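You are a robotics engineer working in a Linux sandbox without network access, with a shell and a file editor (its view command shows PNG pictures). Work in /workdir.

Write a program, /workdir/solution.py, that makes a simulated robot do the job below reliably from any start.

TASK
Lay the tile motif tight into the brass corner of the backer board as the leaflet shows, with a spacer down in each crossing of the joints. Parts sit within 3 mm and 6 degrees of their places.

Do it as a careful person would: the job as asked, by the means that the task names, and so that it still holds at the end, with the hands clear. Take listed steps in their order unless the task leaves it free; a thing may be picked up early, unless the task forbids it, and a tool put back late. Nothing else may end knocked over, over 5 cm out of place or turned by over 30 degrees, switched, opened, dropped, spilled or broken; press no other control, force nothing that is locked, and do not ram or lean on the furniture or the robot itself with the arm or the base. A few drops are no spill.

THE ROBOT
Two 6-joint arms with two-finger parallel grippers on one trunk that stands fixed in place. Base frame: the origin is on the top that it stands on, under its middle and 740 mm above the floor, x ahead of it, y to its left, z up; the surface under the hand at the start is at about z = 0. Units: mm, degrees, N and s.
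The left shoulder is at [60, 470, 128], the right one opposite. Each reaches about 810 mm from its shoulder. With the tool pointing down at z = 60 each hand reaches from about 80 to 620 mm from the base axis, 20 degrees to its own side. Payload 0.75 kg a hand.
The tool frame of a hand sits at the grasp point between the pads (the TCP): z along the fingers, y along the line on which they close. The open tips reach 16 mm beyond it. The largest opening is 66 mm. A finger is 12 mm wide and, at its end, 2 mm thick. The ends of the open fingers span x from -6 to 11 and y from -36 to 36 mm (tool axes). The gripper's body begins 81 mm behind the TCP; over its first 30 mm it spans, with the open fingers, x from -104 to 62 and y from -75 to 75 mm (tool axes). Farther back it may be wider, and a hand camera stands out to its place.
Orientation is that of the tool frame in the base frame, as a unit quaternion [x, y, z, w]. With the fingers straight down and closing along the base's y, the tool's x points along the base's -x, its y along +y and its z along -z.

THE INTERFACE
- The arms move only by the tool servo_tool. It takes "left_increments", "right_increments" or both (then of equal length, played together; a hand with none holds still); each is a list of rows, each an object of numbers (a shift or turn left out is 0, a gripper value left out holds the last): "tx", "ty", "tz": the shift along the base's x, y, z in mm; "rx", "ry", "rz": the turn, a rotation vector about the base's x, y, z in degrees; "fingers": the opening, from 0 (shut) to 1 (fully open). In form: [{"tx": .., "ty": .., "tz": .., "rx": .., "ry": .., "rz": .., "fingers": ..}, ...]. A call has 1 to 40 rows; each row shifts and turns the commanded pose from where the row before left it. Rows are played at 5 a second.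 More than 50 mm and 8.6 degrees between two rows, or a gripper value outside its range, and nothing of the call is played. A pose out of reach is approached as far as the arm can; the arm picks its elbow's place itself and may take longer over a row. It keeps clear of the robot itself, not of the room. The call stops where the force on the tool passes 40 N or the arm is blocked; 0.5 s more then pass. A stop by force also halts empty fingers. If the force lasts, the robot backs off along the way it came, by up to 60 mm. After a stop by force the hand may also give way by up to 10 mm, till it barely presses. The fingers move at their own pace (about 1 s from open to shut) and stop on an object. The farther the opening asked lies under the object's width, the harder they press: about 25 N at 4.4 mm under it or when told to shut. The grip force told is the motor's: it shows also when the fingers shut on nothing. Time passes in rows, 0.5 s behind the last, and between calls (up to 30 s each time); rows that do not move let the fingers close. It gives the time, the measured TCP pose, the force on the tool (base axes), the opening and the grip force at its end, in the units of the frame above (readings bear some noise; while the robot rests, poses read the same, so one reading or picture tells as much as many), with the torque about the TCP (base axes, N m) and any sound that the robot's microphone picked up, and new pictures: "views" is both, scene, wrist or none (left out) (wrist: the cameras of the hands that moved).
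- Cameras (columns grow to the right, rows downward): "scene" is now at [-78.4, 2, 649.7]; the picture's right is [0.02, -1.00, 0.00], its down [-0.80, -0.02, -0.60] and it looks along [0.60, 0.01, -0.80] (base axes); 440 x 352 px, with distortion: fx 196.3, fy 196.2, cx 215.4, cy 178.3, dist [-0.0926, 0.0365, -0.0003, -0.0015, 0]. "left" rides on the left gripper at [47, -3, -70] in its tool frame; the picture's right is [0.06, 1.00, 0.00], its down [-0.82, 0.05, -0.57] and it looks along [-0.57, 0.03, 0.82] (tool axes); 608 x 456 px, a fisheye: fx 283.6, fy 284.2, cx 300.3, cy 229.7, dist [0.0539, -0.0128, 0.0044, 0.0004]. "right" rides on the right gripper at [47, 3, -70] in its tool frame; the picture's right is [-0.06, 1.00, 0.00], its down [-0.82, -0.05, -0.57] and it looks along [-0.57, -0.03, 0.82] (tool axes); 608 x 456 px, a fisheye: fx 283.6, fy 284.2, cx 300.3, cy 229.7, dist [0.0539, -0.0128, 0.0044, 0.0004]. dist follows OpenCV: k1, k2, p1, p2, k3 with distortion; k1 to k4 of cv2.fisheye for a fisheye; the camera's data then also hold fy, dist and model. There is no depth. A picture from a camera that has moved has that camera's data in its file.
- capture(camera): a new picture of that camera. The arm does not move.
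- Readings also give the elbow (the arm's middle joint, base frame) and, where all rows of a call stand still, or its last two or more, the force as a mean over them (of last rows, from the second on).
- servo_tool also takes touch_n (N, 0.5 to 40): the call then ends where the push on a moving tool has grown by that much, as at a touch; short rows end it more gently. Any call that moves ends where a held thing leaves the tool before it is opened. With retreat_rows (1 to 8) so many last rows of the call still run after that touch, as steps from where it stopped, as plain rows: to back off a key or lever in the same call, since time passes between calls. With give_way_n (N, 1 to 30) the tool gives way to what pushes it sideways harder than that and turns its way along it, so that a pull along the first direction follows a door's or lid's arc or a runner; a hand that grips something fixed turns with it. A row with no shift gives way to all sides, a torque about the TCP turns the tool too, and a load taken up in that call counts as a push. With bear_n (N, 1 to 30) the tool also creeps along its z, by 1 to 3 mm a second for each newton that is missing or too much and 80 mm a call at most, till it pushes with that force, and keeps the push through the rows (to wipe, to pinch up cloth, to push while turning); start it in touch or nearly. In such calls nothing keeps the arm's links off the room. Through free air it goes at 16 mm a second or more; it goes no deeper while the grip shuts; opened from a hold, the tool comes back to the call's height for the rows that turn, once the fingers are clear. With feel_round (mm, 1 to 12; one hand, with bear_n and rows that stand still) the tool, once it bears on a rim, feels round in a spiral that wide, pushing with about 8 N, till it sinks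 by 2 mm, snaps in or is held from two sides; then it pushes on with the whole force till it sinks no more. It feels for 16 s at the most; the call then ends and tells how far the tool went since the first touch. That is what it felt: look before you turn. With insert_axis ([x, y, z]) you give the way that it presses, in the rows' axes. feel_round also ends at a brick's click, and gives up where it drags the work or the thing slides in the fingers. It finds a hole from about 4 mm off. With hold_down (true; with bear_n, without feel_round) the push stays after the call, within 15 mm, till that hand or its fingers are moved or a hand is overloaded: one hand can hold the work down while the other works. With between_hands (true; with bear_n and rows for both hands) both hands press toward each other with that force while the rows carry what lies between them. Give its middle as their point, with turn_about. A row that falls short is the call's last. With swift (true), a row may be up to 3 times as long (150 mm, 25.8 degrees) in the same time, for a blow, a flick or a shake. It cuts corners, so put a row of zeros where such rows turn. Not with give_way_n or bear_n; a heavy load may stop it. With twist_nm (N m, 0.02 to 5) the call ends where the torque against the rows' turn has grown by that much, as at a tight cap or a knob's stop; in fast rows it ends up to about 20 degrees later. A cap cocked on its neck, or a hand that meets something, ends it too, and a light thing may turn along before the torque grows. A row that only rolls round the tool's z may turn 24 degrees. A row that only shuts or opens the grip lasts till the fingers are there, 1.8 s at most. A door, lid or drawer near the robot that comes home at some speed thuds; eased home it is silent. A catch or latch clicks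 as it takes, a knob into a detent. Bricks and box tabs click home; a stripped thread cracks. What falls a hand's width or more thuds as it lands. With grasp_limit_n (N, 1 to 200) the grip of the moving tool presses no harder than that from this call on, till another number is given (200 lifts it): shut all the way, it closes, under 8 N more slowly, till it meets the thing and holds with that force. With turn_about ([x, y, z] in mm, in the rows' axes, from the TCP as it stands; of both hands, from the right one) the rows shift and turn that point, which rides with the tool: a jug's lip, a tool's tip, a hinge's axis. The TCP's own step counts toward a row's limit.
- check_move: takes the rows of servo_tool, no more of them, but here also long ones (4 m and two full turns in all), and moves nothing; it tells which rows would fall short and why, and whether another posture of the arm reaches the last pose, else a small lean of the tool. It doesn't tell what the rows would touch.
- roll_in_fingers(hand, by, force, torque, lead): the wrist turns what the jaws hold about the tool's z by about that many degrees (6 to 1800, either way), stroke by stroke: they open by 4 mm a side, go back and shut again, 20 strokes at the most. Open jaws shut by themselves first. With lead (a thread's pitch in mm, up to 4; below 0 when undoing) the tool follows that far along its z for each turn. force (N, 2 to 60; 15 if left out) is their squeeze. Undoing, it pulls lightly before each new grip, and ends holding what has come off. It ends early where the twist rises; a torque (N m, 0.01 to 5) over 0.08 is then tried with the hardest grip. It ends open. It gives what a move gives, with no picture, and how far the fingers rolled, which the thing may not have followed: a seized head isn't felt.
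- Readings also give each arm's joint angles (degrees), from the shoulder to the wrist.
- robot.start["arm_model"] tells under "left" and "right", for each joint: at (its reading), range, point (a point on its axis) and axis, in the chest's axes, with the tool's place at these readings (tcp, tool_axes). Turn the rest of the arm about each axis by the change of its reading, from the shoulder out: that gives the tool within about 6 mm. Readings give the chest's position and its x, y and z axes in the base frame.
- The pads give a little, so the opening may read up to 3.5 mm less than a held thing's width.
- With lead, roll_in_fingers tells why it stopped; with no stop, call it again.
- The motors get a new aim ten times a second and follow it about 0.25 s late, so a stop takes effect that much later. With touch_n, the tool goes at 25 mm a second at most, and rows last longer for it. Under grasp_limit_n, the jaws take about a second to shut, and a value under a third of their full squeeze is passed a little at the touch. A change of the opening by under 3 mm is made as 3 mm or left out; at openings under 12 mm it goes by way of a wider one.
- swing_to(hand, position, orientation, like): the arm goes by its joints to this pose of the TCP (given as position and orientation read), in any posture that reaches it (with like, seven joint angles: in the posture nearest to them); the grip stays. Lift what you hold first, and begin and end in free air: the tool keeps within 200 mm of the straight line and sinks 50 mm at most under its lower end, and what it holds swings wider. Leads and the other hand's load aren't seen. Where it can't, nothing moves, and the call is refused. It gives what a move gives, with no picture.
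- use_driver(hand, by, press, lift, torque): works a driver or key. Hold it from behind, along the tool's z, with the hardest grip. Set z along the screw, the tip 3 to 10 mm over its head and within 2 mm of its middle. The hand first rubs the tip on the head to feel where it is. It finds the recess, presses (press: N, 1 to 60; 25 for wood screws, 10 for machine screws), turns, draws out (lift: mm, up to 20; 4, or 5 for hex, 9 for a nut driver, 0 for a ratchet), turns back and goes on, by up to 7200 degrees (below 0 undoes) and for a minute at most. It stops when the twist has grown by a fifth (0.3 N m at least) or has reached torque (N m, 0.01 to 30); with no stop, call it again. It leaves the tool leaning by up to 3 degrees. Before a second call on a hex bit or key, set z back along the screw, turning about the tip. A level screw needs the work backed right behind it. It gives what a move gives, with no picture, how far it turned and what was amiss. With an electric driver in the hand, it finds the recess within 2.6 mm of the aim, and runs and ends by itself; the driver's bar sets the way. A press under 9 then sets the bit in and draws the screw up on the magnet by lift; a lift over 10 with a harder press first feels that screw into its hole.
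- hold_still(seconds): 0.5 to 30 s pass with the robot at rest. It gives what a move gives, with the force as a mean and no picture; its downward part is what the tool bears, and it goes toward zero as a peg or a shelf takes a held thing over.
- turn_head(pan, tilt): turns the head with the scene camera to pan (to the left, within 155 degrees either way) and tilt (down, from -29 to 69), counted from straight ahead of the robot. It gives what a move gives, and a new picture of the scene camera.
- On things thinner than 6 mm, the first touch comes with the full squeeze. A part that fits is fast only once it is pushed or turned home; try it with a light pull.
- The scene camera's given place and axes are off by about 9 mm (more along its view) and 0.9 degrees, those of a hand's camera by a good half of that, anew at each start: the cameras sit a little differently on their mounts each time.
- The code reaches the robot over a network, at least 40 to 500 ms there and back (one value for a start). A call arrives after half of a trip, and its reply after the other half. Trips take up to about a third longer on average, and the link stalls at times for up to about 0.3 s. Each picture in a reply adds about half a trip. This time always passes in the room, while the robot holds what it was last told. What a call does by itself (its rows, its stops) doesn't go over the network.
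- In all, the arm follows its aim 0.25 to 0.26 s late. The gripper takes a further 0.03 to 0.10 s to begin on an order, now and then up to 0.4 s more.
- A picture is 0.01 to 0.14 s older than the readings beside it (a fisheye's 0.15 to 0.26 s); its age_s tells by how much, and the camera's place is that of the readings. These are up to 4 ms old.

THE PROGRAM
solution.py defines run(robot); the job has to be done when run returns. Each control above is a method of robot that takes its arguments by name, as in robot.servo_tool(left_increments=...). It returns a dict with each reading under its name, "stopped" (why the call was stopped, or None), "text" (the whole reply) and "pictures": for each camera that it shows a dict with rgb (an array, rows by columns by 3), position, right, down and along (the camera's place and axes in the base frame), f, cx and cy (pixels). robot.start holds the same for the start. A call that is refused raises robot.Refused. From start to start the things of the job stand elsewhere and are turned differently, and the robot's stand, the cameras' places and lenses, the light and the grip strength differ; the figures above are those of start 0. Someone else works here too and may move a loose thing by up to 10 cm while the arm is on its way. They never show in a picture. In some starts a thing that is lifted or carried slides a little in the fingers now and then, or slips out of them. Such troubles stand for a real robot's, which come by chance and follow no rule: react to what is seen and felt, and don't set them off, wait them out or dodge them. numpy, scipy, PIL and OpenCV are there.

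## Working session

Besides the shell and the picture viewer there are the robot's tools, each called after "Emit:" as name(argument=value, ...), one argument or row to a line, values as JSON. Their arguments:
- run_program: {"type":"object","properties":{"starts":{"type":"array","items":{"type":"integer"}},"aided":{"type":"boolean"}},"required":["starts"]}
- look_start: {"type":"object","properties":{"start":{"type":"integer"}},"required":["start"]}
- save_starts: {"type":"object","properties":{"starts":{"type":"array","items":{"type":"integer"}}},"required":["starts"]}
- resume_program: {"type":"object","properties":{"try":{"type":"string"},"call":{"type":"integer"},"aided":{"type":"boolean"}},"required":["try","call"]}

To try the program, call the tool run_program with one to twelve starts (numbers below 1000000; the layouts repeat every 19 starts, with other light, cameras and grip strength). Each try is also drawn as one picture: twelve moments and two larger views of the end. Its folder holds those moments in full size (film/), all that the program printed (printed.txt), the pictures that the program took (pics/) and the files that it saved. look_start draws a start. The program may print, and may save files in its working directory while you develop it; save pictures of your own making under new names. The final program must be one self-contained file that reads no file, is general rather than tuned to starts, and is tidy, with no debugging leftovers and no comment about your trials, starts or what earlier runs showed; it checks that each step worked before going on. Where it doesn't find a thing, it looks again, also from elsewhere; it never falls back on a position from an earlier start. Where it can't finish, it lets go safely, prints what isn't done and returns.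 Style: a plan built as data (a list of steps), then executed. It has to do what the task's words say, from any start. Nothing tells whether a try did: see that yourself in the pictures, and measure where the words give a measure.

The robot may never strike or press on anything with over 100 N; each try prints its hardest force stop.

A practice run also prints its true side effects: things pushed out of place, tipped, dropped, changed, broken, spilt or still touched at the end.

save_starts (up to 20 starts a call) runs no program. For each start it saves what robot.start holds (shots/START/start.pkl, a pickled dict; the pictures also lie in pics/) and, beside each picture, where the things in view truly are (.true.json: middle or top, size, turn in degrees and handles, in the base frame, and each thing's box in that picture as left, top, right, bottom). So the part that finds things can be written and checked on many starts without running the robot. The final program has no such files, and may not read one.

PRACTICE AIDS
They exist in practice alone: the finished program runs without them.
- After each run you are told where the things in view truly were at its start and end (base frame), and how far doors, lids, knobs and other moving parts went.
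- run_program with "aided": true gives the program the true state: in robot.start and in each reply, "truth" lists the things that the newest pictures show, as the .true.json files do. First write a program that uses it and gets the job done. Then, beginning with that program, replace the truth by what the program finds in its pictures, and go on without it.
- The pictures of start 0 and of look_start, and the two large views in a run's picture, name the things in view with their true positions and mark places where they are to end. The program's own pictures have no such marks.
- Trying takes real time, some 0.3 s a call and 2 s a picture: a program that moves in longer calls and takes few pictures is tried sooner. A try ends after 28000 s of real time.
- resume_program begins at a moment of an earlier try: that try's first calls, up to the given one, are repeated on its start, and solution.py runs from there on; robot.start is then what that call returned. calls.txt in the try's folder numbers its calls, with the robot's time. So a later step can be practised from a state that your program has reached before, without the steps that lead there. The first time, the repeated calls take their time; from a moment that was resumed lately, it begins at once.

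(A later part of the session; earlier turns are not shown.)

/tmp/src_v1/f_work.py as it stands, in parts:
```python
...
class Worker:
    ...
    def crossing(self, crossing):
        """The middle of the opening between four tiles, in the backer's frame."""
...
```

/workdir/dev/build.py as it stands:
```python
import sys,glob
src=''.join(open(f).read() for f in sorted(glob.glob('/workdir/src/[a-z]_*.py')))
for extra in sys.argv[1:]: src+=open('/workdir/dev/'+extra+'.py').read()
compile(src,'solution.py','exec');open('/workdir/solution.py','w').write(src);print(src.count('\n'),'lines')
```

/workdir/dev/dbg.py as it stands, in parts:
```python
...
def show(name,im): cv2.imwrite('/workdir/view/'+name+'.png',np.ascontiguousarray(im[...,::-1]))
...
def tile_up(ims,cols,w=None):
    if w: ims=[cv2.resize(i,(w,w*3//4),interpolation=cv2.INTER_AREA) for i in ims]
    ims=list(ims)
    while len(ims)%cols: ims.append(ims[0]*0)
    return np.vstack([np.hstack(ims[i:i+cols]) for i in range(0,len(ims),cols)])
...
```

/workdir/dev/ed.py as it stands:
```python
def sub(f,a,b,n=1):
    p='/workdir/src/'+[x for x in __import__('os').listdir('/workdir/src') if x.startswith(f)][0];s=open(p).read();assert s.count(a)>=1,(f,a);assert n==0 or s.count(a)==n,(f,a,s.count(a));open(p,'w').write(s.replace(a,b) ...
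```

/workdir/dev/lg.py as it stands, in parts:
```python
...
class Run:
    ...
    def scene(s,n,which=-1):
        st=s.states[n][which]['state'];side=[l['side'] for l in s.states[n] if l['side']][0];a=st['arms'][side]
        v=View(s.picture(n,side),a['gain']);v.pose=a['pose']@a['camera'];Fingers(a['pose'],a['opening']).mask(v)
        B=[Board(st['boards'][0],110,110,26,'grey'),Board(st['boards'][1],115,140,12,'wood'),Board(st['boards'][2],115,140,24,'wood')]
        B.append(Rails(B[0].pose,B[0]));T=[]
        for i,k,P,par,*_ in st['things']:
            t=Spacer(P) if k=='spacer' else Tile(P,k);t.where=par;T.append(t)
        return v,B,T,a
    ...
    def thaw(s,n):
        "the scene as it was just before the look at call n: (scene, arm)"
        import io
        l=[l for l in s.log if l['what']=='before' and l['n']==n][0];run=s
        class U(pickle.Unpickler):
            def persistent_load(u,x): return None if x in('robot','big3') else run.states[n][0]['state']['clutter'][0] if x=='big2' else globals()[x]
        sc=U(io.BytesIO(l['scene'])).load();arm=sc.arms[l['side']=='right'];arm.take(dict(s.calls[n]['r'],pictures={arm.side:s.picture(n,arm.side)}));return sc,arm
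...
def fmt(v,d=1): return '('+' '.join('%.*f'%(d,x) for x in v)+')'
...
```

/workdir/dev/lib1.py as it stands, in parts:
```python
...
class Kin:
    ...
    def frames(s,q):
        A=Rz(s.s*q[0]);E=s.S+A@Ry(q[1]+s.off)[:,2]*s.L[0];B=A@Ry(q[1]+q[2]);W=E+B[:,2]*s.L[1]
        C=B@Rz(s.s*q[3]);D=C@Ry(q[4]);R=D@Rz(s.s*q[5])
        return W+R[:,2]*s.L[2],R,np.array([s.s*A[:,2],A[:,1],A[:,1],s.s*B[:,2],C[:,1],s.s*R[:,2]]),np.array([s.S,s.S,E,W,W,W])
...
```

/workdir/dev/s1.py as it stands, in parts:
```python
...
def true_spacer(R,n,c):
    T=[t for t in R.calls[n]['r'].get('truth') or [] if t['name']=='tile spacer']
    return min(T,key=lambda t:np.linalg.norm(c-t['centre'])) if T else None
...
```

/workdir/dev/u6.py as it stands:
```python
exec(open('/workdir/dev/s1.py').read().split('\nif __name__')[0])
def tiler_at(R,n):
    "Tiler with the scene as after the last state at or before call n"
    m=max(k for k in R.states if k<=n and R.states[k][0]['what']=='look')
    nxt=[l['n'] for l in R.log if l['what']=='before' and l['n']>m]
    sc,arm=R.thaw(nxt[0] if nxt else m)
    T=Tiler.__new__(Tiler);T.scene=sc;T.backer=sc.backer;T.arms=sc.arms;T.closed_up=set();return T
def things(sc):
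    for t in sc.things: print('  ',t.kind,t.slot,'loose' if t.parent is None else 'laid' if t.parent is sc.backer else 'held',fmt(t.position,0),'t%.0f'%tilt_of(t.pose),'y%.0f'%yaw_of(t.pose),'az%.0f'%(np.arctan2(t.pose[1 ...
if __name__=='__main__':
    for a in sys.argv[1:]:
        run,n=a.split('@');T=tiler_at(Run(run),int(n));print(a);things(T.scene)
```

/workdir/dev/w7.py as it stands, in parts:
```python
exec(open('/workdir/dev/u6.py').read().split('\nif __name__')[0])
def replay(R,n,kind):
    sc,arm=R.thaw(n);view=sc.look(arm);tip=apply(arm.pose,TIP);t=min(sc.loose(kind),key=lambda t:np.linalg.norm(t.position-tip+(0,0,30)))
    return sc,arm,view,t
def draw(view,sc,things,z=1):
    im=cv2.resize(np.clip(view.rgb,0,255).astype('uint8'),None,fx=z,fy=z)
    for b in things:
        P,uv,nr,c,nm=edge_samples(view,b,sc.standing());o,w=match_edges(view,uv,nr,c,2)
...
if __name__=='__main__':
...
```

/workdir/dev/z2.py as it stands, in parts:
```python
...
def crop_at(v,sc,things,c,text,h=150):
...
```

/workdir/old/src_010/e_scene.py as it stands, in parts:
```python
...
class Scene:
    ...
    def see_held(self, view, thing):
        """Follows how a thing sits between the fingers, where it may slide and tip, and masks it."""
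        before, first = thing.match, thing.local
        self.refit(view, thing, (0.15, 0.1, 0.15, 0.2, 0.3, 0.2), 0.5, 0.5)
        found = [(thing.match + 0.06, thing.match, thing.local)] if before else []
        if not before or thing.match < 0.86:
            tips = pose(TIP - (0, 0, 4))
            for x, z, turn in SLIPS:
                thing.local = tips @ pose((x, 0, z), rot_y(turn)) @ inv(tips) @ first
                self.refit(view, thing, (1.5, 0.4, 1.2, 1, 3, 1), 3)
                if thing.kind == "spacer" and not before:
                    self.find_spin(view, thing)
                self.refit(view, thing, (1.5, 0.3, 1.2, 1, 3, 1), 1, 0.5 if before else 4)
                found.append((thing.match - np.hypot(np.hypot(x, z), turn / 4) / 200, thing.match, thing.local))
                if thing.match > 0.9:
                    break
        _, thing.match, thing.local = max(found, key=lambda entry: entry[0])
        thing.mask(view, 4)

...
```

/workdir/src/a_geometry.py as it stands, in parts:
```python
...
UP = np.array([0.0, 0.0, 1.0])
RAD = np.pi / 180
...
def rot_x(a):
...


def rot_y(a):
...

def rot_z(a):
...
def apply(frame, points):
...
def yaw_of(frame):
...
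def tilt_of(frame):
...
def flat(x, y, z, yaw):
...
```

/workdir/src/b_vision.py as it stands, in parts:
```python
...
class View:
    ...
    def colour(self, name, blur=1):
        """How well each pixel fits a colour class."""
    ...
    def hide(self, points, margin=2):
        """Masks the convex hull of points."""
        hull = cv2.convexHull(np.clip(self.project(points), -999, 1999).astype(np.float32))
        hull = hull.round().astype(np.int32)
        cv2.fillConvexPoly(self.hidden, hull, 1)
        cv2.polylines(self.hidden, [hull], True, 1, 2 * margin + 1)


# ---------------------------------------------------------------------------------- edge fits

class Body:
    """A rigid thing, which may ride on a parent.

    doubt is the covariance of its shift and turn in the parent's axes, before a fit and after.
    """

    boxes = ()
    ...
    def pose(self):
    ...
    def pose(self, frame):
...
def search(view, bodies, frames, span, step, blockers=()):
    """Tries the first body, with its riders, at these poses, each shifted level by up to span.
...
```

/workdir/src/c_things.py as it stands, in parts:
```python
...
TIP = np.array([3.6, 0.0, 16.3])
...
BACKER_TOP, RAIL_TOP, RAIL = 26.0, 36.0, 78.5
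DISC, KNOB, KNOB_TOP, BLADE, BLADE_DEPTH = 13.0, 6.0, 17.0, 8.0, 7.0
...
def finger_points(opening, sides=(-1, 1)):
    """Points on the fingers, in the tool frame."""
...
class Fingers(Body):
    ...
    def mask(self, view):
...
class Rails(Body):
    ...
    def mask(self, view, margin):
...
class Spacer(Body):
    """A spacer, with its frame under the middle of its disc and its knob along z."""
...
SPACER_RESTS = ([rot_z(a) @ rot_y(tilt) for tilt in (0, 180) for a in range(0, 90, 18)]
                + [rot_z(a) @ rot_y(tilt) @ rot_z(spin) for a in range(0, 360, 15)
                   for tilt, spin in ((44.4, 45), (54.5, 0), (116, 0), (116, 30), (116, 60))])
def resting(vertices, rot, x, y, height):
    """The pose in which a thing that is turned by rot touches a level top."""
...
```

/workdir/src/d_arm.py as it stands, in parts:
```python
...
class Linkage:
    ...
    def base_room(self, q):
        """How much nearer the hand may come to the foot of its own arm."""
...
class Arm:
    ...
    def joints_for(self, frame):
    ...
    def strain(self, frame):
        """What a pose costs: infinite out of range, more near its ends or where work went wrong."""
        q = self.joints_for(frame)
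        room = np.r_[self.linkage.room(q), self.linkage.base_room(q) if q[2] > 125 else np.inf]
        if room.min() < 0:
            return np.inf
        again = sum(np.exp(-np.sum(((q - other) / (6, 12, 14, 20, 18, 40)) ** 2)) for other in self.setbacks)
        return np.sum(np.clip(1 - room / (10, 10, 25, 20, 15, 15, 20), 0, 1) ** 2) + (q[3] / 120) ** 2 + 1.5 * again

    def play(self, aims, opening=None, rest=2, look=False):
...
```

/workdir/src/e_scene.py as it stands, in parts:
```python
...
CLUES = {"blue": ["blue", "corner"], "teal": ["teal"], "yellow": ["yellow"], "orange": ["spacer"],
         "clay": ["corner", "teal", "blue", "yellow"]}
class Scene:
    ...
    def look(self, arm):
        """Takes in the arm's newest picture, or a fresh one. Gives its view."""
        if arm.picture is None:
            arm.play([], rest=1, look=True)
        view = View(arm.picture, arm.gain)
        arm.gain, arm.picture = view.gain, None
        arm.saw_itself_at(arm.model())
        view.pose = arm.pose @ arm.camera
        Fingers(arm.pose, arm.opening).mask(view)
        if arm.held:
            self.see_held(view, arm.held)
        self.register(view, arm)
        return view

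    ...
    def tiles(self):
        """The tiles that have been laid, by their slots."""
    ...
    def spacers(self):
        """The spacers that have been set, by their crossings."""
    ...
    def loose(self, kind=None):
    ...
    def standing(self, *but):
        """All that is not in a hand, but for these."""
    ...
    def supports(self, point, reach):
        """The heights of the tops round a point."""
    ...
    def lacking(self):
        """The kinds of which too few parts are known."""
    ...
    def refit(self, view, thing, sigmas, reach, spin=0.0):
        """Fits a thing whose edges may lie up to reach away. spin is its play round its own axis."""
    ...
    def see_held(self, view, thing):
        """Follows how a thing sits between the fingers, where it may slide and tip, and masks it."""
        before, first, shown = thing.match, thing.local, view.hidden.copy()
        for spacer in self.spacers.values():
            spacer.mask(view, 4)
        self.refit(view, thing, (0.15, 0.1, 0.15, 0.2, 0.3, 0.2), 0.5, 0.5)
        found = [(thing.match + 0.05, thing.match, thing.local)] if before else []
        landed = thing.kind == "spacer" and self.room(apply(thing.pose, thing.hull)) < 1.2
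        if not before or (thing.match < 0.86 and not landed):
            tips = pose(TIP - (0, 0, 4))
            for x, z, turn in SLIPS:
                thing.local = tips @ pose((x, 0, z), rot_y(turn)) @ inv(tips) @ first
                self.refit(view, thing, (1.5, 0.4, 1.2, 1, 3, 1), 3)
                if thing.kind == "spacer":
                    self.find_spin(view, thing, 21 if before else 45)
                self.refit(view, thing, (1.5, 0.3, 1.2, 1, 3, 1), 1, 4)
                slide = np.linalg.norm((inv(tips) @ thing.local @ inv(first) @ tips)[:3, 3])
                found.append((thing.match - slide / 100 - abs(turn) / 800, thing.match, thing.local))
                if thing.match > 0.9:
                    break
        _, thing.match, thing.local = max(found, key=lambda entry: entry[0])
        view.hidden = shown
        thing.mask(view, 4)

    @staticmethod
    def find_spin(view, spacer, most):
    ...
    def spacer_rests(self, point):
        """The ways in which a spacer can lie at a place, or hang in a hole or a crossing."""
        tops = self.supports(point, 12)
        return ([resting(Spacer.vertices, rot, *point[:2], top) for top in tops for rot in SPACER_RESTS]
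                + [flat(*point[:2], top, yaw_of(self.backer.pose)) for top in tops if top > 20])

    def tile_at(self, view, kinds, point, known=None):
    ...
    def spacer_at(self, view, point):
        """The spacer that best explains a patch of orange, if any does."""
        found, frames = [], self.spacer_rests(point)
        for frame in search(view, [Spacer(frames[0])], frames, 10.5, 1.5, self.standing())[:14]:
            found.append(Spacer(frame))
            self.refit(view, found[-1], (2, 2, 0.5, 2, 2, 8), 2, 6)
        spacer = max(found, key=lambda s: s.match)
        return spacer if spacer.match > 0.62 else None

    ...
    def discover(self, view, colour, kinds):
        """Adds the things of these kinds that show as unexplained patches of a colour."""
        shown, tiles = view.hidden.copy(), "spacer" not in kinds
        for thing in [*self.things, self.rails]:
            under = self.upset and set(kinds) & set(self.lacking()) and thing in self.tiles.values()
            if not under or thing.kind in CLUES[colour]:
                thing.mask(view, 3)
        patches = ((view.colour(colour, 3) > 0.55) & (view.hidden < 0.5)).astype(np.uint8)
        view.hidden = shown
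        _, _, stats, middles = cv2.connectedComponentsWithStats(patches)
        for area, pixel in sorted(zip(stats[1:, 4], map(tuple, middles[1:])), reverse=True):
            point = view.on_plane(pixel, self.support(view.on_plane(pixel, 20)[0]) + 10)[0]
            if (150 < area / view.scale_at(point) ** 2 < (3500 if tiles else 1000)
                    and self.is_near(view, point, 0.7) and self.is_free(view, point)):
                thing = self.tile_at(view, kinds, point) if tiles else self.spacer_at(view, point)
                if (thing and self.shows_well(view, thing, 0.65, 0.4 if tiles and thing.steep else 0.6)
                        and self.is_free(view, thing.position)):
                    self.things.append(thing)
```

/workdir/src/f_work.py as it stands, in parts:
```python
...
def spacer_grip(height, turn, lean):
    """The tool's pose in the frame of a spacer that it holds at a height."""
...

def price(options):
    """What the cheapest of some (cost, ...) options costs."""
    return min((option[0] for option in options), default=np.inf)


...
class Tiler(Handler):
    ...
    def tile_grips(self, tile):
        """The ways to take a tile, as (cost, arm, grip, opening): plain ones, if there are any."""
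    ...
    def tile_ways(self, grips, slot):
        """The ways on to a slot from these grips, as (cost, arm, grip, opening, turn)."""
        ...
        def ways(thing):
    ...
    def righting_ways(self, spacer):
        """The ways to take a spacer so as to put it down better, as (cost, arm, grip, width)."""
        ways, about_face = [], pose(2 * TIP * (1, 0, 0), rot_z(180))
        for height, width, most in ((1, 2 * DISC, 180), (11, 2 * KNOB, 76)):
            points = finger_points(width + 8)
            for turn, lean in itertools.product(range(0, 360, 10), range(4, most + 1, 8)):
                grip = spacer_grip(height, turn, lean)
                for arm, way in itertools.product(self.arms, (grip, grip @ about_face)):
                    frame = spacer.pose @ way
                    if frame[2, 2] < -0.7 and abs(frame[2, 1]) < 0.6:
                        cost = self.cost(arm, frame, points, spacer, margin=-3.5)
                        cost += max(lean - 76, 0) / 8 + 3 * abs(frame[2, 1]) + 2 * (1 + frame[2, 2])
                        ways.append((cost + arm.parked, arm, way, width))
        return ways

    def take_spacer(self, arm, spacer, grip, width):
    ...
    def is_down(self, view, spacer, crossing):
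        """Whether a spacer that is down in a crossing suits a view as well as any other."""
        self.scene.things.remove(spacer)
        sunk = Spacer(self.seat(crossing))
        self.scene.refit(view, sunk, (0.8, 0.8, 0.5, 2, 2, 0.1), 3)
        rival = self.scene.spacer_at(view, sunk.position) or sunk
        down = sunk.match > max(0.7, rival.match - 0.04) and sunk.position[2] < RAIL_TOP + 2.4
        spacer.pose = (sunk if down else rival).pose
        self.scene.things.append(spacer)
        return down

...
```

```bash
cd /workdir && cat dev/ed.py && cat > /tmp/e1.py <<'E'
exec(open('/workdir/dev/ed.py').read())
sub('b','''        cv2.polylines(self.hidden, [hull], True, 1, 2 * margin + 1)
''','''        cv2.polylines(self.hidden, [hull], True, 1, 2 * margin + 1)

    @contextlib.contextmanager
    def without(self, things, margin):
        """Masks these things for a while."""
        before = self.hidden.copy()
        for thing in things:
            thing.mask(self, margin)
        yield
        self.hidden = before
''')
sub('d','''        again = sum(np.exp(-np.sum(((q - other) / (6, 12, 14, 20, 18, 40)) ** 2)) for other in self.setbacks)
        return np.sum(np.clip(1 - room / (10, 10, 25, 20, 15, 15, 20), 0, 1) ** 2) + (q[3] / 120) ** 2 + 1.5 * again
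''','''        tight = np.clip(1 - room / (10, 10, 25, 20, 15, 15, 24), 0, 1) ** 2
        apart = (np.reshape(self.setbacks, (-1, 6)) - q) / (6, 12, 14, 20, 18, 40)
        again = np.exp(-np.sum(apart ** 2, axis=1)).sum()
        return tight[:6].sum() + 3 * tight[6] + (q[3] / 120) ** 2 + 1.5 * again
''')
sub('e','''        before, first, shown = thing.match, thing.local, view.hidden.copy()
        for spacer in self.spacers.values():
            spacer.mask(view, 4)
        self.refit''','''        before, first = thing.match, thing.local
        self.refit''')
sub('e','''        view.hidden = shown
        thing.mask(view, 4)

''','''
''')
sub('e','''"""Follows how a thing sits between the fingers, where it may slide and tip, and masks it."""''','''"""Follows how a thing sits between the fingers, where it may slide and tip."""''')
sub('e','''            self.see_held(view, arm.held)
''','''            with view.without(self.spacers.values(), 4):
                self.see_held(view, arm.held)
            arm.held.mask(view, 4)
''')
sub('e','''        """The ways in which a spacer can lie at a place, or hang in a hole or a crossing."""
        tops = self.supports(point, 12)
        return ([resting(Spacer.vertices, rot, *point[:2], top) for top in tops for rot in SPACER_RESTS]
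                + [flat(*point[:2], top, yaw_of(self.backer.pose)) for top in tops if top > 20])
''','''        """The ways in which a spacer can lie at a place, hang in a hole, or stick in a joint."""
        tops, yaw = self.supports(point, 12), yaw_of(self.backer.pose)
        rests = [resting(Spacer.vertices, rot, *point[:2], top) for top in tops for rot in SPACER_RESTS]
        rests += [flat(*point[:2], top, yaw) for top in tops if top > 20]
        if RAIL_TOP in tops:
            rests += [pose((*point[:2], RAIL_TOP + KNOB + 1), rot_z(yaw + way) @ rot_y(95) @ rot_z(spin))
                      for way in ANY_WAY for spin in (0, 22, 45, 68)]
        return rests
''')
sub('e','''        for frame in search(view, [Spacer(frames[0])], frames, 10.5, 1.5, self.standing())[:14]:
            found.append(Spacer(frame))
            self.refit(view, found[-1], (2, 2, 0.5, 2, 2, 8), 2, 6)
''','''        with view.without([thing for thing in self.standing() if isinstance(thing, Spacer)], 4):
            for frame in search(view, [Spacer(frames[0])], frames, 10.5, 1.5, self.standing())[:14]:
                found.append(Spacer(frame))
                self.refit(view, found[-1], (2, 2, 0.5, 2, 2, 8), 2, 6)
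''')
sub('e','''        shown, tiles = view.hidden.copy(), "spacer" not in kinds
        for thing in [*self.things, self.rails]:
            under = self.upset and set(kinds) & set(self.lacking()) and thing in self.tiles.values()
            if not under or thing.kind in CLUES[colour]:
                thing.mask(view, 3)
        patches = ((view.colour(colour, 3) > 0.55) & (view.hidden < 0.5)).astype(np.uint8)
        view.hidden = shown
''','''        known, tiles = self.things, "spacer" not in kinds
        if self.upset and set(kinds) & set(self.lacking()):
            known = [t for t in known if t.kind in CLUES[colour] or t not in self.tiles.values()]
        with view.without([*known, self.rails], 3):
            patches = ((view.colour(colour, 3) > 0.55) & (view.hidden < 0.5)).astype(np.uint8)
''')
sub('f','''        ways, about_face = [], pose(2 * TIP * (1, 0, 0), rot_z(180))
        for height, width, most in ((1, 2 * DISC, 180), (11, 2 * KNOB, 76)):
            points = finger_points(width + 8)
            for turn, lean in itertools.product(range(0, 360, 10), range(4, most + 1, 8)):
                grip = spacer_grip(height, turn, lean)
                for arm, way in itertools.product(self.arms, (grip, grip @ about_face)):
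                    frame = spacer.pose @ way
                    if frame[2, 2] < -0.7 and abs(frame[2, 1]) < 0.6:
                        cost = self.cost(arm, frame, points, spacer, margin=-3.5)
                        cost += max(lean - 76, 0) / 8 + 3 * abs(frame[2, 1]) + 2 * (1 + frame[2, 2])
                        ways.append((cost + arm.parked, arm, way, width))
        return ways
''','''        ways, about_face = [], pose(2 * TIP * (1, 0, 0), rot_z(180))
        for (extra, width, first), turn in itertools.product(RIGHTING_GRIPS, range(0, 360, 10)):
            grip = flat(0, 0, 0, turn) @ first
            for arm, way in itertools.product(self.arms, (grip, grip @ about_face)):
                frame = spacer.pose @ way
                if frame[2, 2] < -0.7 and abs(frame[2, 1]) < 0.6:
                    cost = self.cost(arm, frame, finger_points(width + 8), spacer, margin=-3.5)
                    cost += extra + 3 * abs(frame[2, 1]) + 2 * (1 + frame[2, 2])
                    ways.append((cost + arm.parked, arm, way, width))
        return ways
''')
sub('f','''def price(options):''','''# Grips on a spacer that lies badly, as (cost, width, grip): by its disc, its knob or its ends.
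RIGHTING_GRIPS = [
    *[(max(lean - 76, 0) / 8, 2 * DISC, spacer_grip(1, 0, lean)) for lean in range(4, 181, 8)],
    *[(0, 2 * KNOB, spacer_grip(11, 0, lean)) for lean in range(4, 77, 8)],
    (4, KNOB_TOP + BLADE_DEPTH, pose(UP * (KNOB_TOP - BLADE_DEPTH) / 2, rot_x(90)) @ spacer_grip(0, 0, 0)),
]


def price(options):''')
E
python3 /tmp/e1.py && python3 dev/build.py && cat dev/s1.py | head -20 && cat dev/dbg.py | head -30
```

```text
def sub(f,a,b,n=1):
    p='/workdir/src/'+[x for x in __import__('os').listdir('/workdir/src') if x.startswith(f)][0];s=open(p).read();assert s.count(a)>=1,(f,a);assert n==0 or s.count(a)==n,(f,a,s.count(a));open(p,'w').write(s.replace(a,b))
2376 lines
exec(open('/workdir/dev/lg.py').read().split('if __name__')[0])
def true_backer(R,n):
    for k in sorted(R.calls,key=lambda k:abs(k-n)):
        for t in R.calls[k]['r'].get('truth') or []:
            if t['name']=='backer board': return flat(*t['centre'][:2],0,t['yaw'])
def true_spacer(R,n,c):
    T=[t for t in R.calls[n]['r'].get('truth') or [] if t['name']=='tile spacer']
    return min(T,key=lambda t:np.linalg.norm(c-t['centre'])) if T else None
if __name__=='__main__':
  for d in sorted(glob.glob('/workdir/runs/%s_start*'%sys.argv[1])):
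    R=Run(d.split('/')[-1]);last=None
    for n,l in R.calls.items():
        if n not in R.states or not l['stack'] or not l['stack'][0].startswith('set_spacer') or len(l['stack'])>1: continue
        st=R.states[n][0]['state'];side=R.states[n][0]['side'];H=[t for t in st['things'] if t[3]==side]
        if not H or H[0][0]==last and n<ln+12: continue
        last=H[0][0];ln=n;P=true_backer(R,n)@inv(st['boards'][0]);S=P@H[0][2];c=apply(S,(0,0,5));t=true_spacer(R,n,c)
        if not t: continue
        eye=(P@st['arms'][side]['pose']@st['arms'][side]['camera'])[:3,3];f=unit((c-eye)*(1,1,0));e=c-t['centre']
        print(d.split('start')[1],n,side[0],'fwd %.1f lat %.1f up %.1f'%(e@f,e@np.cross(UP,f),e[2]),'yaw %.0f'%wrap(yaw_of(S)-t['yaw'],90),'tilt',t['tilt'],'truez',t['centre'][2]-5,'elev %.0f'%(np.arcsin(unit(eye-c)[2])/RAD),'m%.2f'%H[0][6],'B%d/%d'%tuple(np.add(st['shares'][0],st['shares'][3])),'local',fmt((inv(st['arms'][side]['pose'])@H[0][2])[:3,3]))
import sys,glob,pickle,json
for f in sorted(glob.glob('/workdir/src/[a-z]_*.py')): exec(compile(open(f).read(),f,'exec'))
np.set_printoptions(precision=2,suppress=True,linewidth=220,floatmode='fixed',sign=' ')
def show(name,im): cv2.imwrite('/workdir/view/'+name+'.png',np.ascontiguousarray(im[...,::-1]))
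def reading(r,s): return pose(r[s+'_position'],Rotation.from_quat(r[s+'_orientation']).as_matrix())
def draw(view,bodies,z=1,blockers=(),text='',turn=None,mask=False):
    im=np.clip(view.rgb,0,255)
    if mask: im=im*(1-.4*view.hidden[...,None])+np.array([60,0,60])*view.hidden[...,None]
    im=cv2.resize(im.astype('uint8'),None,fx=z,fy=z,interpolation=cv2.INTER_CUBIC)
    for b in bodies:
        if not b.lines(np.array([1.,2,300])): continue
        P,uv,n,c,nm=edge_samples(view,b,[*bodies,*blockers])
        if not len(P):continue
        o,w=match_edges(view,uv,n,c,2)
        for p,oo,ww in zip(uv,o,w):
            cv2.circle(im,tuple((((p+.5)*z-.5)*16).astype(int)),14,(0,255,0) if ww>.3 and abs(oo)<1.2 else (255,0,0),-1,cv2.LINE_AA,4)
    if view.fisheye if turn is None else turn: im=im[::-1,::-1].copy()
    cv2.putText(im,text,(3,14),0,.5,(255,255,0),1)
    return im
def tile_up(ims,cols,w=None):
    if w: ims=[cv2.resize(i,(w,w*3//4),interpolation=cv2.INTER_AREA) for i in ims]
    ims=list(ims)
    while len(ims)%cols: ims.append(ims[0]*0)
    return np.vstack([np.hstack(ims[i:i+cols]) for i in range(0,len(ims),cols)])
def start_of(s): return pickle.load(open(f'/workdir/shots/{s}/start.pkl','rb'))
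def truth_of(s):
    T={}
    for c in ['scene','left','right']:
        for t in json.load(open(f'/workdir/shots/{s}/pics/000_{c}.true.json'))['things']: T[(t['name'],tuple(t['centre']))]=t
    return list(T.values())
```

```bash
cd /workdir && cat > /tmp/e2.py <<'E'
exec(open('/workdir/dev/ed.py').read())
sub('e','''        with view.without([thing for thing in self.standing() if isinstance(thing, Spacer)], 4):
''','''        with view.without([*self.spacers.values(), *self.loose("spacer")], 4):
''')
sub('f','''        self.scene.refit(view, sunk, (0.8, 0.8, 0.5, 2, 2, 0.1), 3)
''','''        with view.without([*self.scene.spacers.values(), *self.scene.loose("spacer")], 4):
            self.scene.refit(view, sunk, (0.8, 0.8, 0.5, 2, 2, 0.1), 3)
''')
E
python3 /tmp/e2.py && python3 dev/build.py && cat > dev/z6.py <<'E'
# replay locate of the spacer nearest a point, for several looks
exec(open('/workdir/dev/z2.py').read().split('\nif __name__')[0])
ims=[]
for a in sys.argv[1:]:
    run,ns,c=a.split('@');R=Run(run);c=np.array(eval(c),float)
    for n in map(int,ns.split(',')):
        sc,arm=R.thaw(n);v=sc.look(arm)
        for t in sc.loose('spacer'):
            if np.linalg.norm(t.position-c)<25: sc.things.remove(t)
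        t=sc.spacer_at(v,c);tr=true_spacer(R,n,c)
        print(run,n,t and (fmt(apply(t.pose,(0,0,5))),'t%.0f'%tilt_of(t.pose),'az%.0f'%(np.arctan2(t.pose[1,2],t.pose[0,2])/RAD),'m%.2f'%t.match),tr and (tr['centre'],tr['tilt']))
        ims.append(crop_at(v,sc,[t] if t else [],c,'%s %d'%(run,n)))
show('a',tile_up(ims,4))
E
python3 dev/z6.py '017:87@455,464,467,468@292,0,45' '017:89@330,331,332@366,22,45' '017:86@444,449,459,467,468@322,-18,45'
```

```text
2377 lines
017:87 455 ('(292.6 -3.3 42.7)', 't94', 'az-6', 'm0.88') ([292.0, 0.0, 43.0], 93)
017:87 464 ('(293.5 -3.8 42.6)', 't94', 'az-7', 'm0.88') ([292.0, 0.0, 43.0], 93)
017:87 467 ('(293.2 -3.4 43.0)', 't94', 'az-7', 'm0.84') ([292.0, 0.0, 43.0], 93)
017:87 468 ('(291.6 -2.9 41.7)', 't93', 'az-6', 'm0.90') ([292.0, 0.0, 43.0], 93)
017:89 330 ('(363.0 21.2 43.0)', 't98', 'az-178', 'm0.93') ([361.0, 19.0, 43.0], 98)
017:89 331 ('(363.0 21.4 43.1)', 't99', 'az-178', 'm0.93') ([361.0, 19.0, 43.0], 98)
017:89 332 ('(362.9 21.7 43.7)', 't96', 'az-178', 'm0.91') ([361.0, 19.0, 43.0], 98)
017:86 444 ('(326.9 -13.5 48.0)', 't1', 'az40', 'm0.93') ([322.0, -18.0, 45.0], 122)
017:86 449 ('(327.1 -13.2 46.3)', 't117', 'az1', 'm0.83') ([322.0, -18.0, 45.0], 122)
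017:86 459 ('(328.1 -13.0 46.2)', 't117', 'az10', 'm0.84') ([322.0, -18.0, 45.0], 122)
017:86 467 ('(327.6 -13.0 46.2)', 't117', 'az-1', 'm0.87') ([322.0, -18.0, 45.0], 122)
017:86 468 ('(327.1 -13.5 48.0)', 't1', 'az19', 'm0.92') ([322.0, -18.0, 45.0], 122)
```

View /workdir/view/a.png

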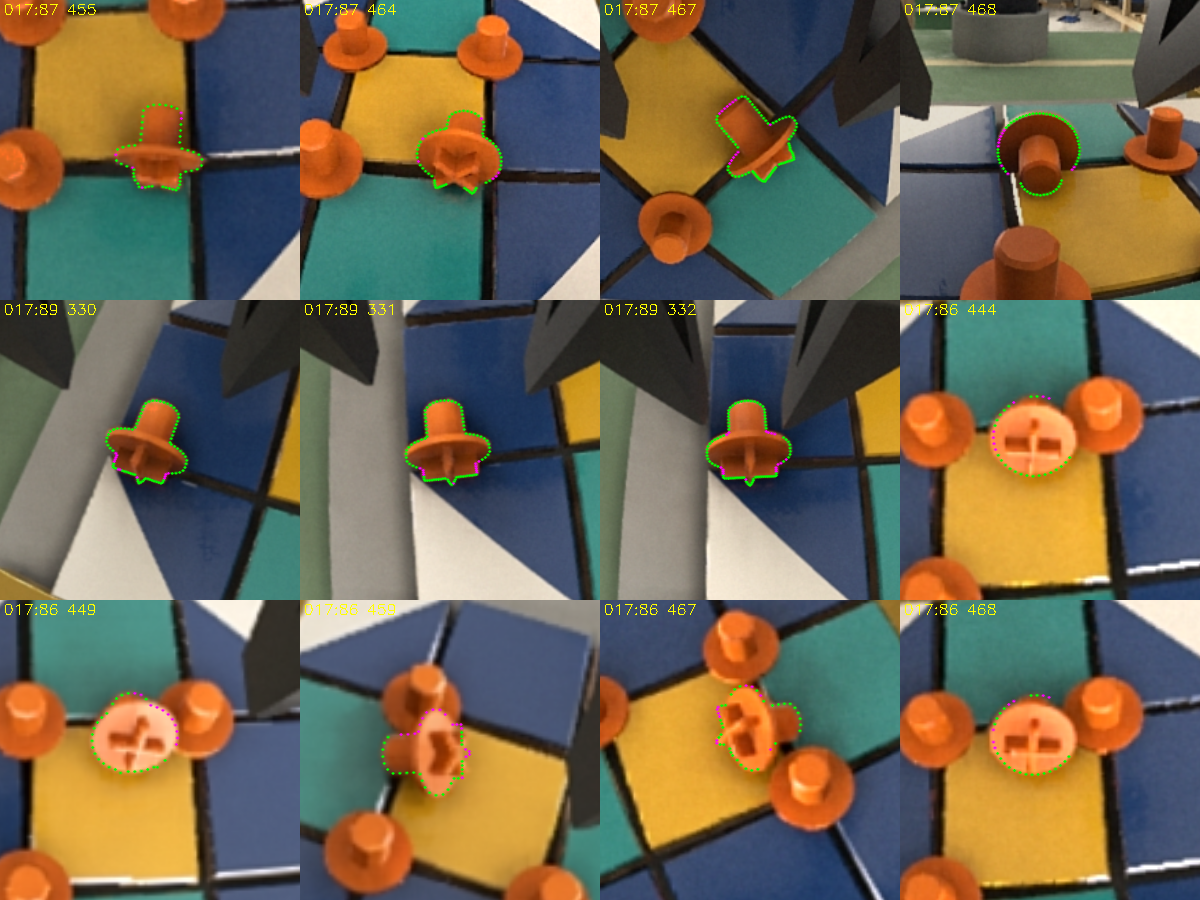

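```bash
cd /workdir && cat > dev/z7.py <<'E'
exec(open('/workdir/dev/u6.py').read().split('\nif __name__')[0])
import time
def ways(w,s):
    t=time.time();W=sorted(w.righting_ways(s),key=lambda x:x[0]);print('  ',fmt(s.position),'t%.0f'%tilt_of(s.pose),'%.1fs'%(time.time()-t),[(round(c,1),a.side,wd,round(tilt_of(g))) for c,a,g,wd in W[:3]],{wd:round(price([x for x in W if x[3]==wd]),1) for wd in (12,24,26)})
w=tiler_at(Run('017:84'),392)
for s in w.scene.loose('spacer'): ways(w,s)
for run,n,c in(('017:87',467,(292,0,45)),('017:89',331,(366,22,45)),('017:86',467,(322,-18,45))):
    R=Run(run);w=tiler_at(R,n);sc,arm=R.thaw(n);v=sc.look(arm)
    for t in sc.loose('spacer'):
        if np.linalg.norm(t.position-c)<25: sc.things.remove(t)
    s=sc.spacer_at(v,np.array(c,float));sc.things.append(s);w.scene=sc;w.arms=sc.arms;w.backer=sc.backer;ways(w,s)
w=tiler_at(Run('017:87'),146)
t=w.scene.loose('yellow')[0]
for c,a,g,o,turn in sorted(w.tile_ways(w.tile_grips(t),(1,1)),key=lambda x:x[0])[:20:4]:
    f=t.pose@g;print(round(c,2),a.side,o,fmt(f[:3,3]),round(tilt_of(g)),'base',round(a.linkage.base_room(a.joints_for(f)),1))
E
python3 dev/z7.py; python3 dev/lg.py tb 017 | grep '^89\|^84'
```

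```text
   (358.9 -97.8 12.4) t118 0.5s [(np.float64(9.9), 'right', 24.0, 90), (np.float64(10.9), 'right', 24.0, 90), (np.float64(inf), 'left', 26.0, 104)] {12: np.float64(inf), 24: np.float64(9.9), 26: np.float64(inf)}
   (288.3 -2.9 43.3) t94 0.8s [(np.float64(1.7), 'right', 26.0, 120), (np.float64(1.8), 'right', 26.0, 112), (np.float64(1.8), 'right', 12.0, 104)] {12: np.float64(1.8), 24: np.float64(4.8), 26: np.float64(1.7)}
   (367.9 21.6 43.8) t99 0.5s [(np.float64(0.7), 'left', 26.0, 104), (np.float64(0.7), 'left', 26.0, 104), (np.float64(0.9), 'left', 26.0, 104)] {12: np.float64(1.4), 24: np.float64(5.6), 26: np.float64(0.7)}
   (323.1 -12.9 48.5) t117 0.7s [(np.float64(5.9), 'right', 26.0, 80), (np.float64(6.1), 'right', 26.0, 88), (np.float64(6.1), 'right', 26.0, 80)] {12: np.float64(inf), 24: np.float64(9.7), 26: np.float64(5.9)}
3.23 left 66.0 (169.8 327.2 30.7) 156 base 12.1
3.71 left 66.0 (166.6 327.6 30.8) 168 base 5.7
4.13 left 66.0 (166.6 327.6 30.8) 168 base 5.7
5.73 left 66.0 (159.5 328.4 29.9) 168 base 1.4
5.92 left 56.0 (165.4 327.7 31.9) 146 base 12.3
84 138 lay_tile (1, 2)>place_tile (1, 2) test drop
84 278 set_spacer (0, 0) test drop
84 318 set_spacer (0, 1) test drop
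84 381 set_spacer (1, 1) test drop
84 392 set_spacer (1, 1)>fetch_spacer (1, 1) no hand can right a spacer
84 404 set_spacer (1, 1)>fetch_spacer (1, 1) no hand can right a spacer
84 416 set_spacer (1, 1)>fetch_spacer (1, 1) no hand can right a spacer
84 428 set_spacer (1, 1)>fetch_spacer (1, 1) no hand can right a spacer
84 440 set_spacer (1, 1)>fetch_spacer (1, 1) no hand can right a spacer
84 451 set_spacer (1, 1)>fetch_spacer (1, 1) no hand can right a spacer
89 54 lay_tile (0, 2)>place_tile (0, 2)>take_tile>find_again a corner part is not where it was
89 200 lay_tile (2, 1)>place_tile (2, 1)>take_tile>find_again a teal part is not where it was
89 218 lay_tile (2, 1)>place_tile (2, 1) test drop
89 240 lay_tile (2, 1)>clear_slot (2, 1)>move_tile>take_tile>find_again a blue part is not where it was
89 310 set_spacer (0, 0) test drop
89 335 set_spacer (0, 0)>fetch_spacer (0, 0)>take_spacer>close_on the fingers missed a spacer part
89 353 set_spacer (0, 0)>fetch_spacer (0, 0)>take_spacer>close_on the left arm stopped short: stopped in row 2 (left hand): the held thing left the tool; the commanded pose is now the measured one
89 406 set_spacer (1, 0) test drop
89 465 set_spacer (1, 1)>fetch_spacer (1, 1)>take_spacer>close_on the fingers do not get down round a spacer part
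89 492 set_spacer (1, 1)>fetch_spacer (1, 1)>take_spacer>close_on the fingers do not get down round a spacer part
89 514 set_spacer (1, 1)>fetch_spacer (1, 1)>take_spacer>close_on the fingers do not get down round a spacer part
89 568 set_spacer (1, 1) test drop
```

```bash
cd /workdir && awk 'length>100' solution.py | wc -l; awk 'length>110' solution.py | wc -l; for f in src/*.py; do awk -v f=$(basename $f | cut -c1) 'length>108 {print f":"FNR":"length": "$0}' $f; done; python3 -m pyflakes solution.py 2>&1 | head; cat dev/exp16.py; sed -n 1,15p dev/mock.py
```

```text
80
15
c:123:123:         return self.glaze_lines(eye) * int(slope > 0.08) + self.clay_lines(eye) * int(slope < (0.7 if self.steep else 0.2))
c:140:109:                 lines.append((*ends, np.eye(3)[beside[1]] * (1 - 2 * beside[0]), "clay", f"{face} {beside}"))
c:168:109:             frame = flat(*frame[:2, 3], apply(frame, self.vertices)[:, 2].min() + TILE_HEIGHT, yaw_of(frame))
d:254:116:                     rows, miss = self.linkage.jacobian(q)[:3, :3], a + share * (b - a) - self.linkage.tool(q)[:3, 3]
e:123:113:             scores = grey @ np.where(self.rails.hides(view.eye, points), -3, np.sign(self.backer.within(points)))
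e:259:116:             thing.kind != "spacer" and thing.position[2] > max(self.supports(thing.position, 22)) + TILE_HEIGHT + 3)
e:312:112:         spacer.local = max([spacer.local @ flat(0, 0, 0, spin) for spin in range(-most, most + 1, 3)], key=rate)
e:340:116:         steep = [(rot_z(way) @ rot_y(tilt), top) for top in tops for way in range(0, 360, 10) for tilt in (90, 180)]
e:341:111:         steep += [(rot_z(way + askew) @ rot_y(tilt), 0) for way in self.brinks(point) for askew in (-12, 0, 12)
e:343:123:         return ([placed(rot @ rot_z(spin + turn), top) for rot, top in low for spin in spins for turn in range(0, 90, 10)],
f:105:119:             if all(self.scene.room(apply(arm.model(q), points)) > 14 and arm.linkage.base_room(q) > -4 for q in level):
f:216:116:         if np.linalg.norm(step_between(arm.pose, frame)[3:]) > 20 or self.scene.room(apply(frame, HAND_POINTS)) < 2:
f:247:110:         spots = [s for s in spots if all(t.distance(s) > 42 for t in self.scene.standing(*self.scene.boards))]
f:268:113:             if np.isfinite(self.cost(arm, place() @ inv(thing.local), points)) and suits(thing.left_at(place())):
f:363:112:                 ways.append((cost + self.cost(arm, frame, np.array([(0, 0, -60.0)])), arm, grip, opening, turn))
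f:378:119:             return shifted(frame, height * (unit(UP - frame[2, 1] * frame[:3, 1]) if tile.steep else tile.pose[:3, 2]))
f:417:116:             self.move_tile(tile, lambda there: tilt_of(there.pose) < 100 if there.steep else price(ways(there)) < 8)
f:522:111:             left[[(slot[0] + 1, slot[1]) in self.scene.tiles, (slot[0], slot[1] + 1) in self.scene.tiles]] = -1
python3.13: No module named pyflakes


# ---- experiment: let spacers and one tile fall on and round the motif, to practise the recovery
_carry = Handler.carry; _done = []; _rng = None; _keys = None
def _spoil(w, arm, place):
    global _rng, _keys
    sc, t = w.scene, arm.held
    if _rng is None:
        _rng = np.random.default_rng(int(abs(sc.backer.position[0]) * 1000))
        _keys = ["lay_tile %s" % ([(1, 2), (2, 0), (2, 1), (2, 2)][_rng.integers(4)],)] + ["set_spacer %s" % (CROSSINGS[i],) for i in _rng.permutation(4)[:3]]
    key = STACK[0]
    if "set_down" in " ".join(STACK) or key in _done or key not in _keys: return _carry(w, arm, place)
    _done.append(key)
    rot = place[:3, :3] @ t.local[:3, :3].T
    for _ in range(300):
        mode = _rng.choice(["motif", "motif", "rim", "way"]) if t.kind == "spacer" else "motif"
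        if mode == "motif": p = apply(sc.backer.pose, (_rng.uniform(-70, 70), _rng.uniform(-70 if t.kind == "spacer" else 0, 70), 0))
        elif mode == "rim":
            p = _rng.uniform(-100, 100, 2); p[_rng.integers(2)] = _rng.choice([-1, 1]) * _rng.uniform(82, 110); p = apply(sc.backer.pose, (*p, 0))
        else: p = (t.position + _rng.uniform(0, .7) * (place[:3, 3] - t.position)) * (1, 1, 0)
        goal = pose(p + UP * _rng.uniform(58, 75), rot_of(_rng.uniform(-15, 15, 3)) @ place[:3, :3])
        frame = goal @ inv(t.local)
        if np.isfinite(w.cost(arm, frame, arm.points(66), margin=3)) and sc.clutter.depth(p) < -50: break
    w.travel(arm, frame); arm.set_fingers(66)
    print("drop", SPY.n, t.kind, mode)
    raise Trouble("test drop")
Handler.carry = _spoil
exec(open('/workdir/dev/dbg.py').read())
import time,traceback
class Fake:
    class Refused(Exception): pass
    def __init__(s,n):
        s.start=start_of(n);s.n=n;s.state={k:v for k,v in s.start.items() if k.startswith(('left_','right_'))};s.t=0;s.pics=0;s.calls=0
        s.sv={d:Servo(Linkage(s.start,d)) for d in('left','right')};s.cmd={d:reading(s.start,d) for d in s.sv};s.rng=np.random.default_rng(n)
    def capture(s,camera): return s.start
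    def servo_tool(s,views=None,swift=False,**kw):
        (k,rows),=kw.items();d=k.split('_')[0];assert 1<=len(rows)<=40,len(rows);s.calls+=1;s.t+=len(rows)*.2+.8;s.pics+=bool(views)
        q=np.array(s.state[d+'_joint angles'])[JOINTS];sv=s.sv[d]
        for r in rows:
            st=np.array([r[a] for a in('tx','ty','tz','rx','ry','rz')]);m=3 if swift else 1
            assert np.linalg.norm(st[:3])<50*m and np.linalg.norm(st[3:])<8.6*m,st
            s.cmd[d]=stepped(s.cmd[d],st);aim=sv.aim(s.cmd[d])
```

```bash
cd /workdir && cp solution.py /tmp/before.py; for f in src/*.py; do awk -v f=$(basename $f | cut -c1) 'length>100 && length<=108 {print f":"FNR": "$0}' $f; done
```

```text
b:23:         above(r, 0.09, 0.03) * above(r + b, 0.04, 0.02) * below(b, 0.03, 0.03) * above(l, 0.75, 0.1)),
b:27:     "clay": lambda r, b, l: above(r + 0.5 * b, 0.045, 0.02) * below(r, 0.34, 0.04) * below(b, -0.17, 0.04)
b:309:             suits = np.maximum(suits, above(pale, 95, 10) * below(outer[rows].max(-1), 0.5 * pale, 10))
b:413:             gain, shown = contrast(view, view.project(points + shifts[:, None]), normal, colours, reach)
b:430:         score = contrast(view, at, normal, colours, reach)[0].sum(1) - ((steps @ belief) * steps).sum(1) / 2
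c:53:                               finger_corner(self.opening, side, *b), within, "dark", f"{name}{side}"))
c:101:                 view.hide(apply(self.pose, grid(*zip(low + i * along, high - (7 - i) * along))), margin)
c:160:         return view.sample(colour, pixels)[view.shows(pixels)].sum() / (view.shows(pixels).sum() + 1e-6)
c:196:         order = {name: cv2.convexHull(uv, returnPoints=False).ravel() for name, uv in pixels.items()}
c:241:         return Spacer(resting(self.vertices, rot, *frame[:2, 3], apply(frame, self.vertices)[:, 2].min()))
c:265: # A spacer stands on its cross or its knob, or lies on its rim and one blade, two blades or its knob.
d:101:         return self.linkage.solve(shifted(command, -self.terms[:3]) @ pose(rot=rot_of(-self.terms[3:6])))
d:217:             raise Trouble(f"the {self.side} arm stopped short: {reply['stopped'] or 'out of reach'}")
d:221:         if np.any(self.linkage.room(path[-1]) < np.minimum(self.linkage.room(self.q) - 2, -OVERREACH)):
d:250:             count = int(max(np.linalg.norm(b - a) / step, np.abs(goal - last).max() * 2.5 / step)) + 1
d:271:         miss = np.r_[apply(frame, point) - apply(self.pose, point), step_between(self.pose, frame)[3:]]
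d:279:         spared[others] = np.linalg.lstsq(rows[:, others] * weights[:, None], miss * weights, None)[0]
e:21:         tall = cv2.morphologyEx(binary_fill_holes(~bare).astype(np.uint8), cv2.MORPH_OPEN, np.ones((9, 15)))
e:23:         tall = np.maximum.accumulate(np.isin(labels, labels[np.abs(points[..., 1]) < 250]) & (tall > 0))
e:53: SLIPS = [(0, 0, 0), (0, 0, 8), (0, 0, -8), (2.5, 0, 0), (-2.5, 0, 0), (0, 3, 0), (0, -2.5, 0), (0, 0, 17),
e:172:             counts.update({(1, board): attempt(1, board)[1] - 15 for board in lost if self.missing(board)})
e:189:         fit(view, [knocked], (int(min(5 * view.scale_at(tile.position), 14)), 5, 3, 2), self.standing(tile))
e:191:             tile.local, tile.doubt_after, tile.seen = knocked.local, knocked.doubt_after, knocked.seen
e:207:         prior = rows @ self.doubt @ rows.T + variance([0.6 * give] * 3, [0.22 * give] * 3, [1e-3] * 18)
e:275:         """Fits a thing whose edges may lie up to reach away. spin is its play round its own axis."""
e:300:                 found.append((thing.match - slide / 100 - abs(turn) / 800, thing.match, thing.local))
e:328:             rests += [(self.backer.pose[:3, :3] @ rot_z(a) @ rot_y(14), BACKER_TOP) for a in (0, -45, -90)]
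e:333:         """How a dropped tile can also lie on the line of sight to a point: on a loose thing, or steeply."""
e:335:             return pose(view.on_plane(view.project(point), top - (Tile.vertices @ rot[2]).min())[0], rot)
e:349:         rests = [resting(Spacer.vertices, rot, *point[:2], top) for top in tops for rot in SPACER_RESTS]
e:352:             rests += [pose((*point[:2], RAIL_TOP + KNOB + 1), rot_z(yaw + way) @ rot_y(95) @ rot_z(spin))
e:357:         """The tile that best explains a patch of colour, if any does. A known one has a head start."""
e:385:         """Takes a fitted tile to rest squarely if it nearly does. Tells how well the view bears it out."""
e:440:             if tile.share < 0.5 and tile.face_fit(view) < 0.6 and self.shows_well(view, tile, 0.95, 0.6):
e:464:                 if (thing and self.shows_well(view, thing, 0.65, 0.4 if tiles and thing.steep else 0.6)
f:40:     return held_at(rot_z(turn) @ (aside, 0, min(0.05 * abs(lean), 2.3) - depth), pointing_down(turn, lean))
f:53:     (4, KNOB_TOP + BLADE_DEPTH, pose(UP * (KNOB_TOP - BLADE_DEPTH) / 2, rot_x(90)) @ spacer_grip(0, 0, 0)),
f:138:         arm = arm or min(self.arms, key=lambda a: 80 * a.parked + a.linkage.sign * self.backer.position[1])
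f:140:             view = self.look_from(arm, *self.backer.position[:2] - (20, aside * arm.linkage.sign), 0)
f:165:         for arm, facing, lean, back in itertools.product(self.arms, range(0, 360, 30), leans, (50, 90)):
f:246:             spots += [apply(self.backer.pose, (x, -y, BACKER_TOP)) for x, y in grid(*[(0, 35, 70)] * 2)]
f:253:             for lean, spot in itertools.product(sorted(range(-42, 43, 3), key=awkward)[:9:4], spots):
f:301:                     arm.move(raised(arm.pose, 2 - self.scene.room(apply(arm.pose, arm.points()))), step=5)
f:337:         return self.backer.pose @ pose((self.wanted(slot) + gaps) @ OUTWARD + UP * RAIL_TOP, rot_z(turn))
f:348:                     cost = self.cost(arm, tile.pose @ grip, finger_points(opening), tile, margin=0.5)
f:370:         others = [s for s in MOTIF if MOTIF[s][0] == kind and s not in self.scene.tiles and s != slot]
f:395:         """Takes away the tiles of other kinds that lie about a slot, and looks at what was under them."""
f:431:             if (slot not in self.scene.tiles and left.min() > -3 and left.max() < 22 and tilt_of(local) < 5
f:446:             rot = pointing_down(np.arctan2(out[1], out[0]) / RAD - 90 * side, lean) @ rot_x(15 * side)
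f:457:         arm, side, lean = cheapest([(effort(*choice), *choice) for choice in choices], "push a tile")
f:476:             return out @ apply(inv(self.backer.pose) @ arm.pose, fingertip(side, opening)) - TILE / 2
f:488:             opening = (goal + arm.push_error - finger_beyond(0)) / (finger_beyond(1) - finger_beyond(0))
f:561:             gap, axis, *pair = min((corners[b][axis] - corners[a][axis], axis, a, b) for axis in (0, 1)
f:562:                                    for a, b in itertools.permutations(corners, 2) if a[axis] < b[axis])
f:590:                 cost = price(own) + price(self.seatings(arm, crossing, own[0][1])) + abs(lean - 40) / 6
f:628:         """Takes a spacer by its knob, after righting one if need be. Gives the hand and its seating."""
f:630:             return tilt_of(spacer.pose) > 90 or np.isfinite(price(self.spacer_ways(spacer, crossing)))
f:667:         """Lets the held spacer down into a crossing. Where it catches, it is lifted and turned a little."""
f:689:         """Counts a loose spacer as set if a view shows it down in a crossing. Tells whether one is."""
f:720:             if np.linalg.norm(self.lies(slot) - PITCH * (np.array(slot) - 1)) > 2.7 or self.skew(slot) > 5:
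g:8:     *[(f"lay the {kind} tile in row {row + 1}, column {column + 1}", Tiler.lay_tile, ((row, column),))
g:10:     *[(f"set spacer {i + 1}", Tiler.set_spacer, (crossing,)) for i, crossing in enumerate(CROSSINGS)],
```

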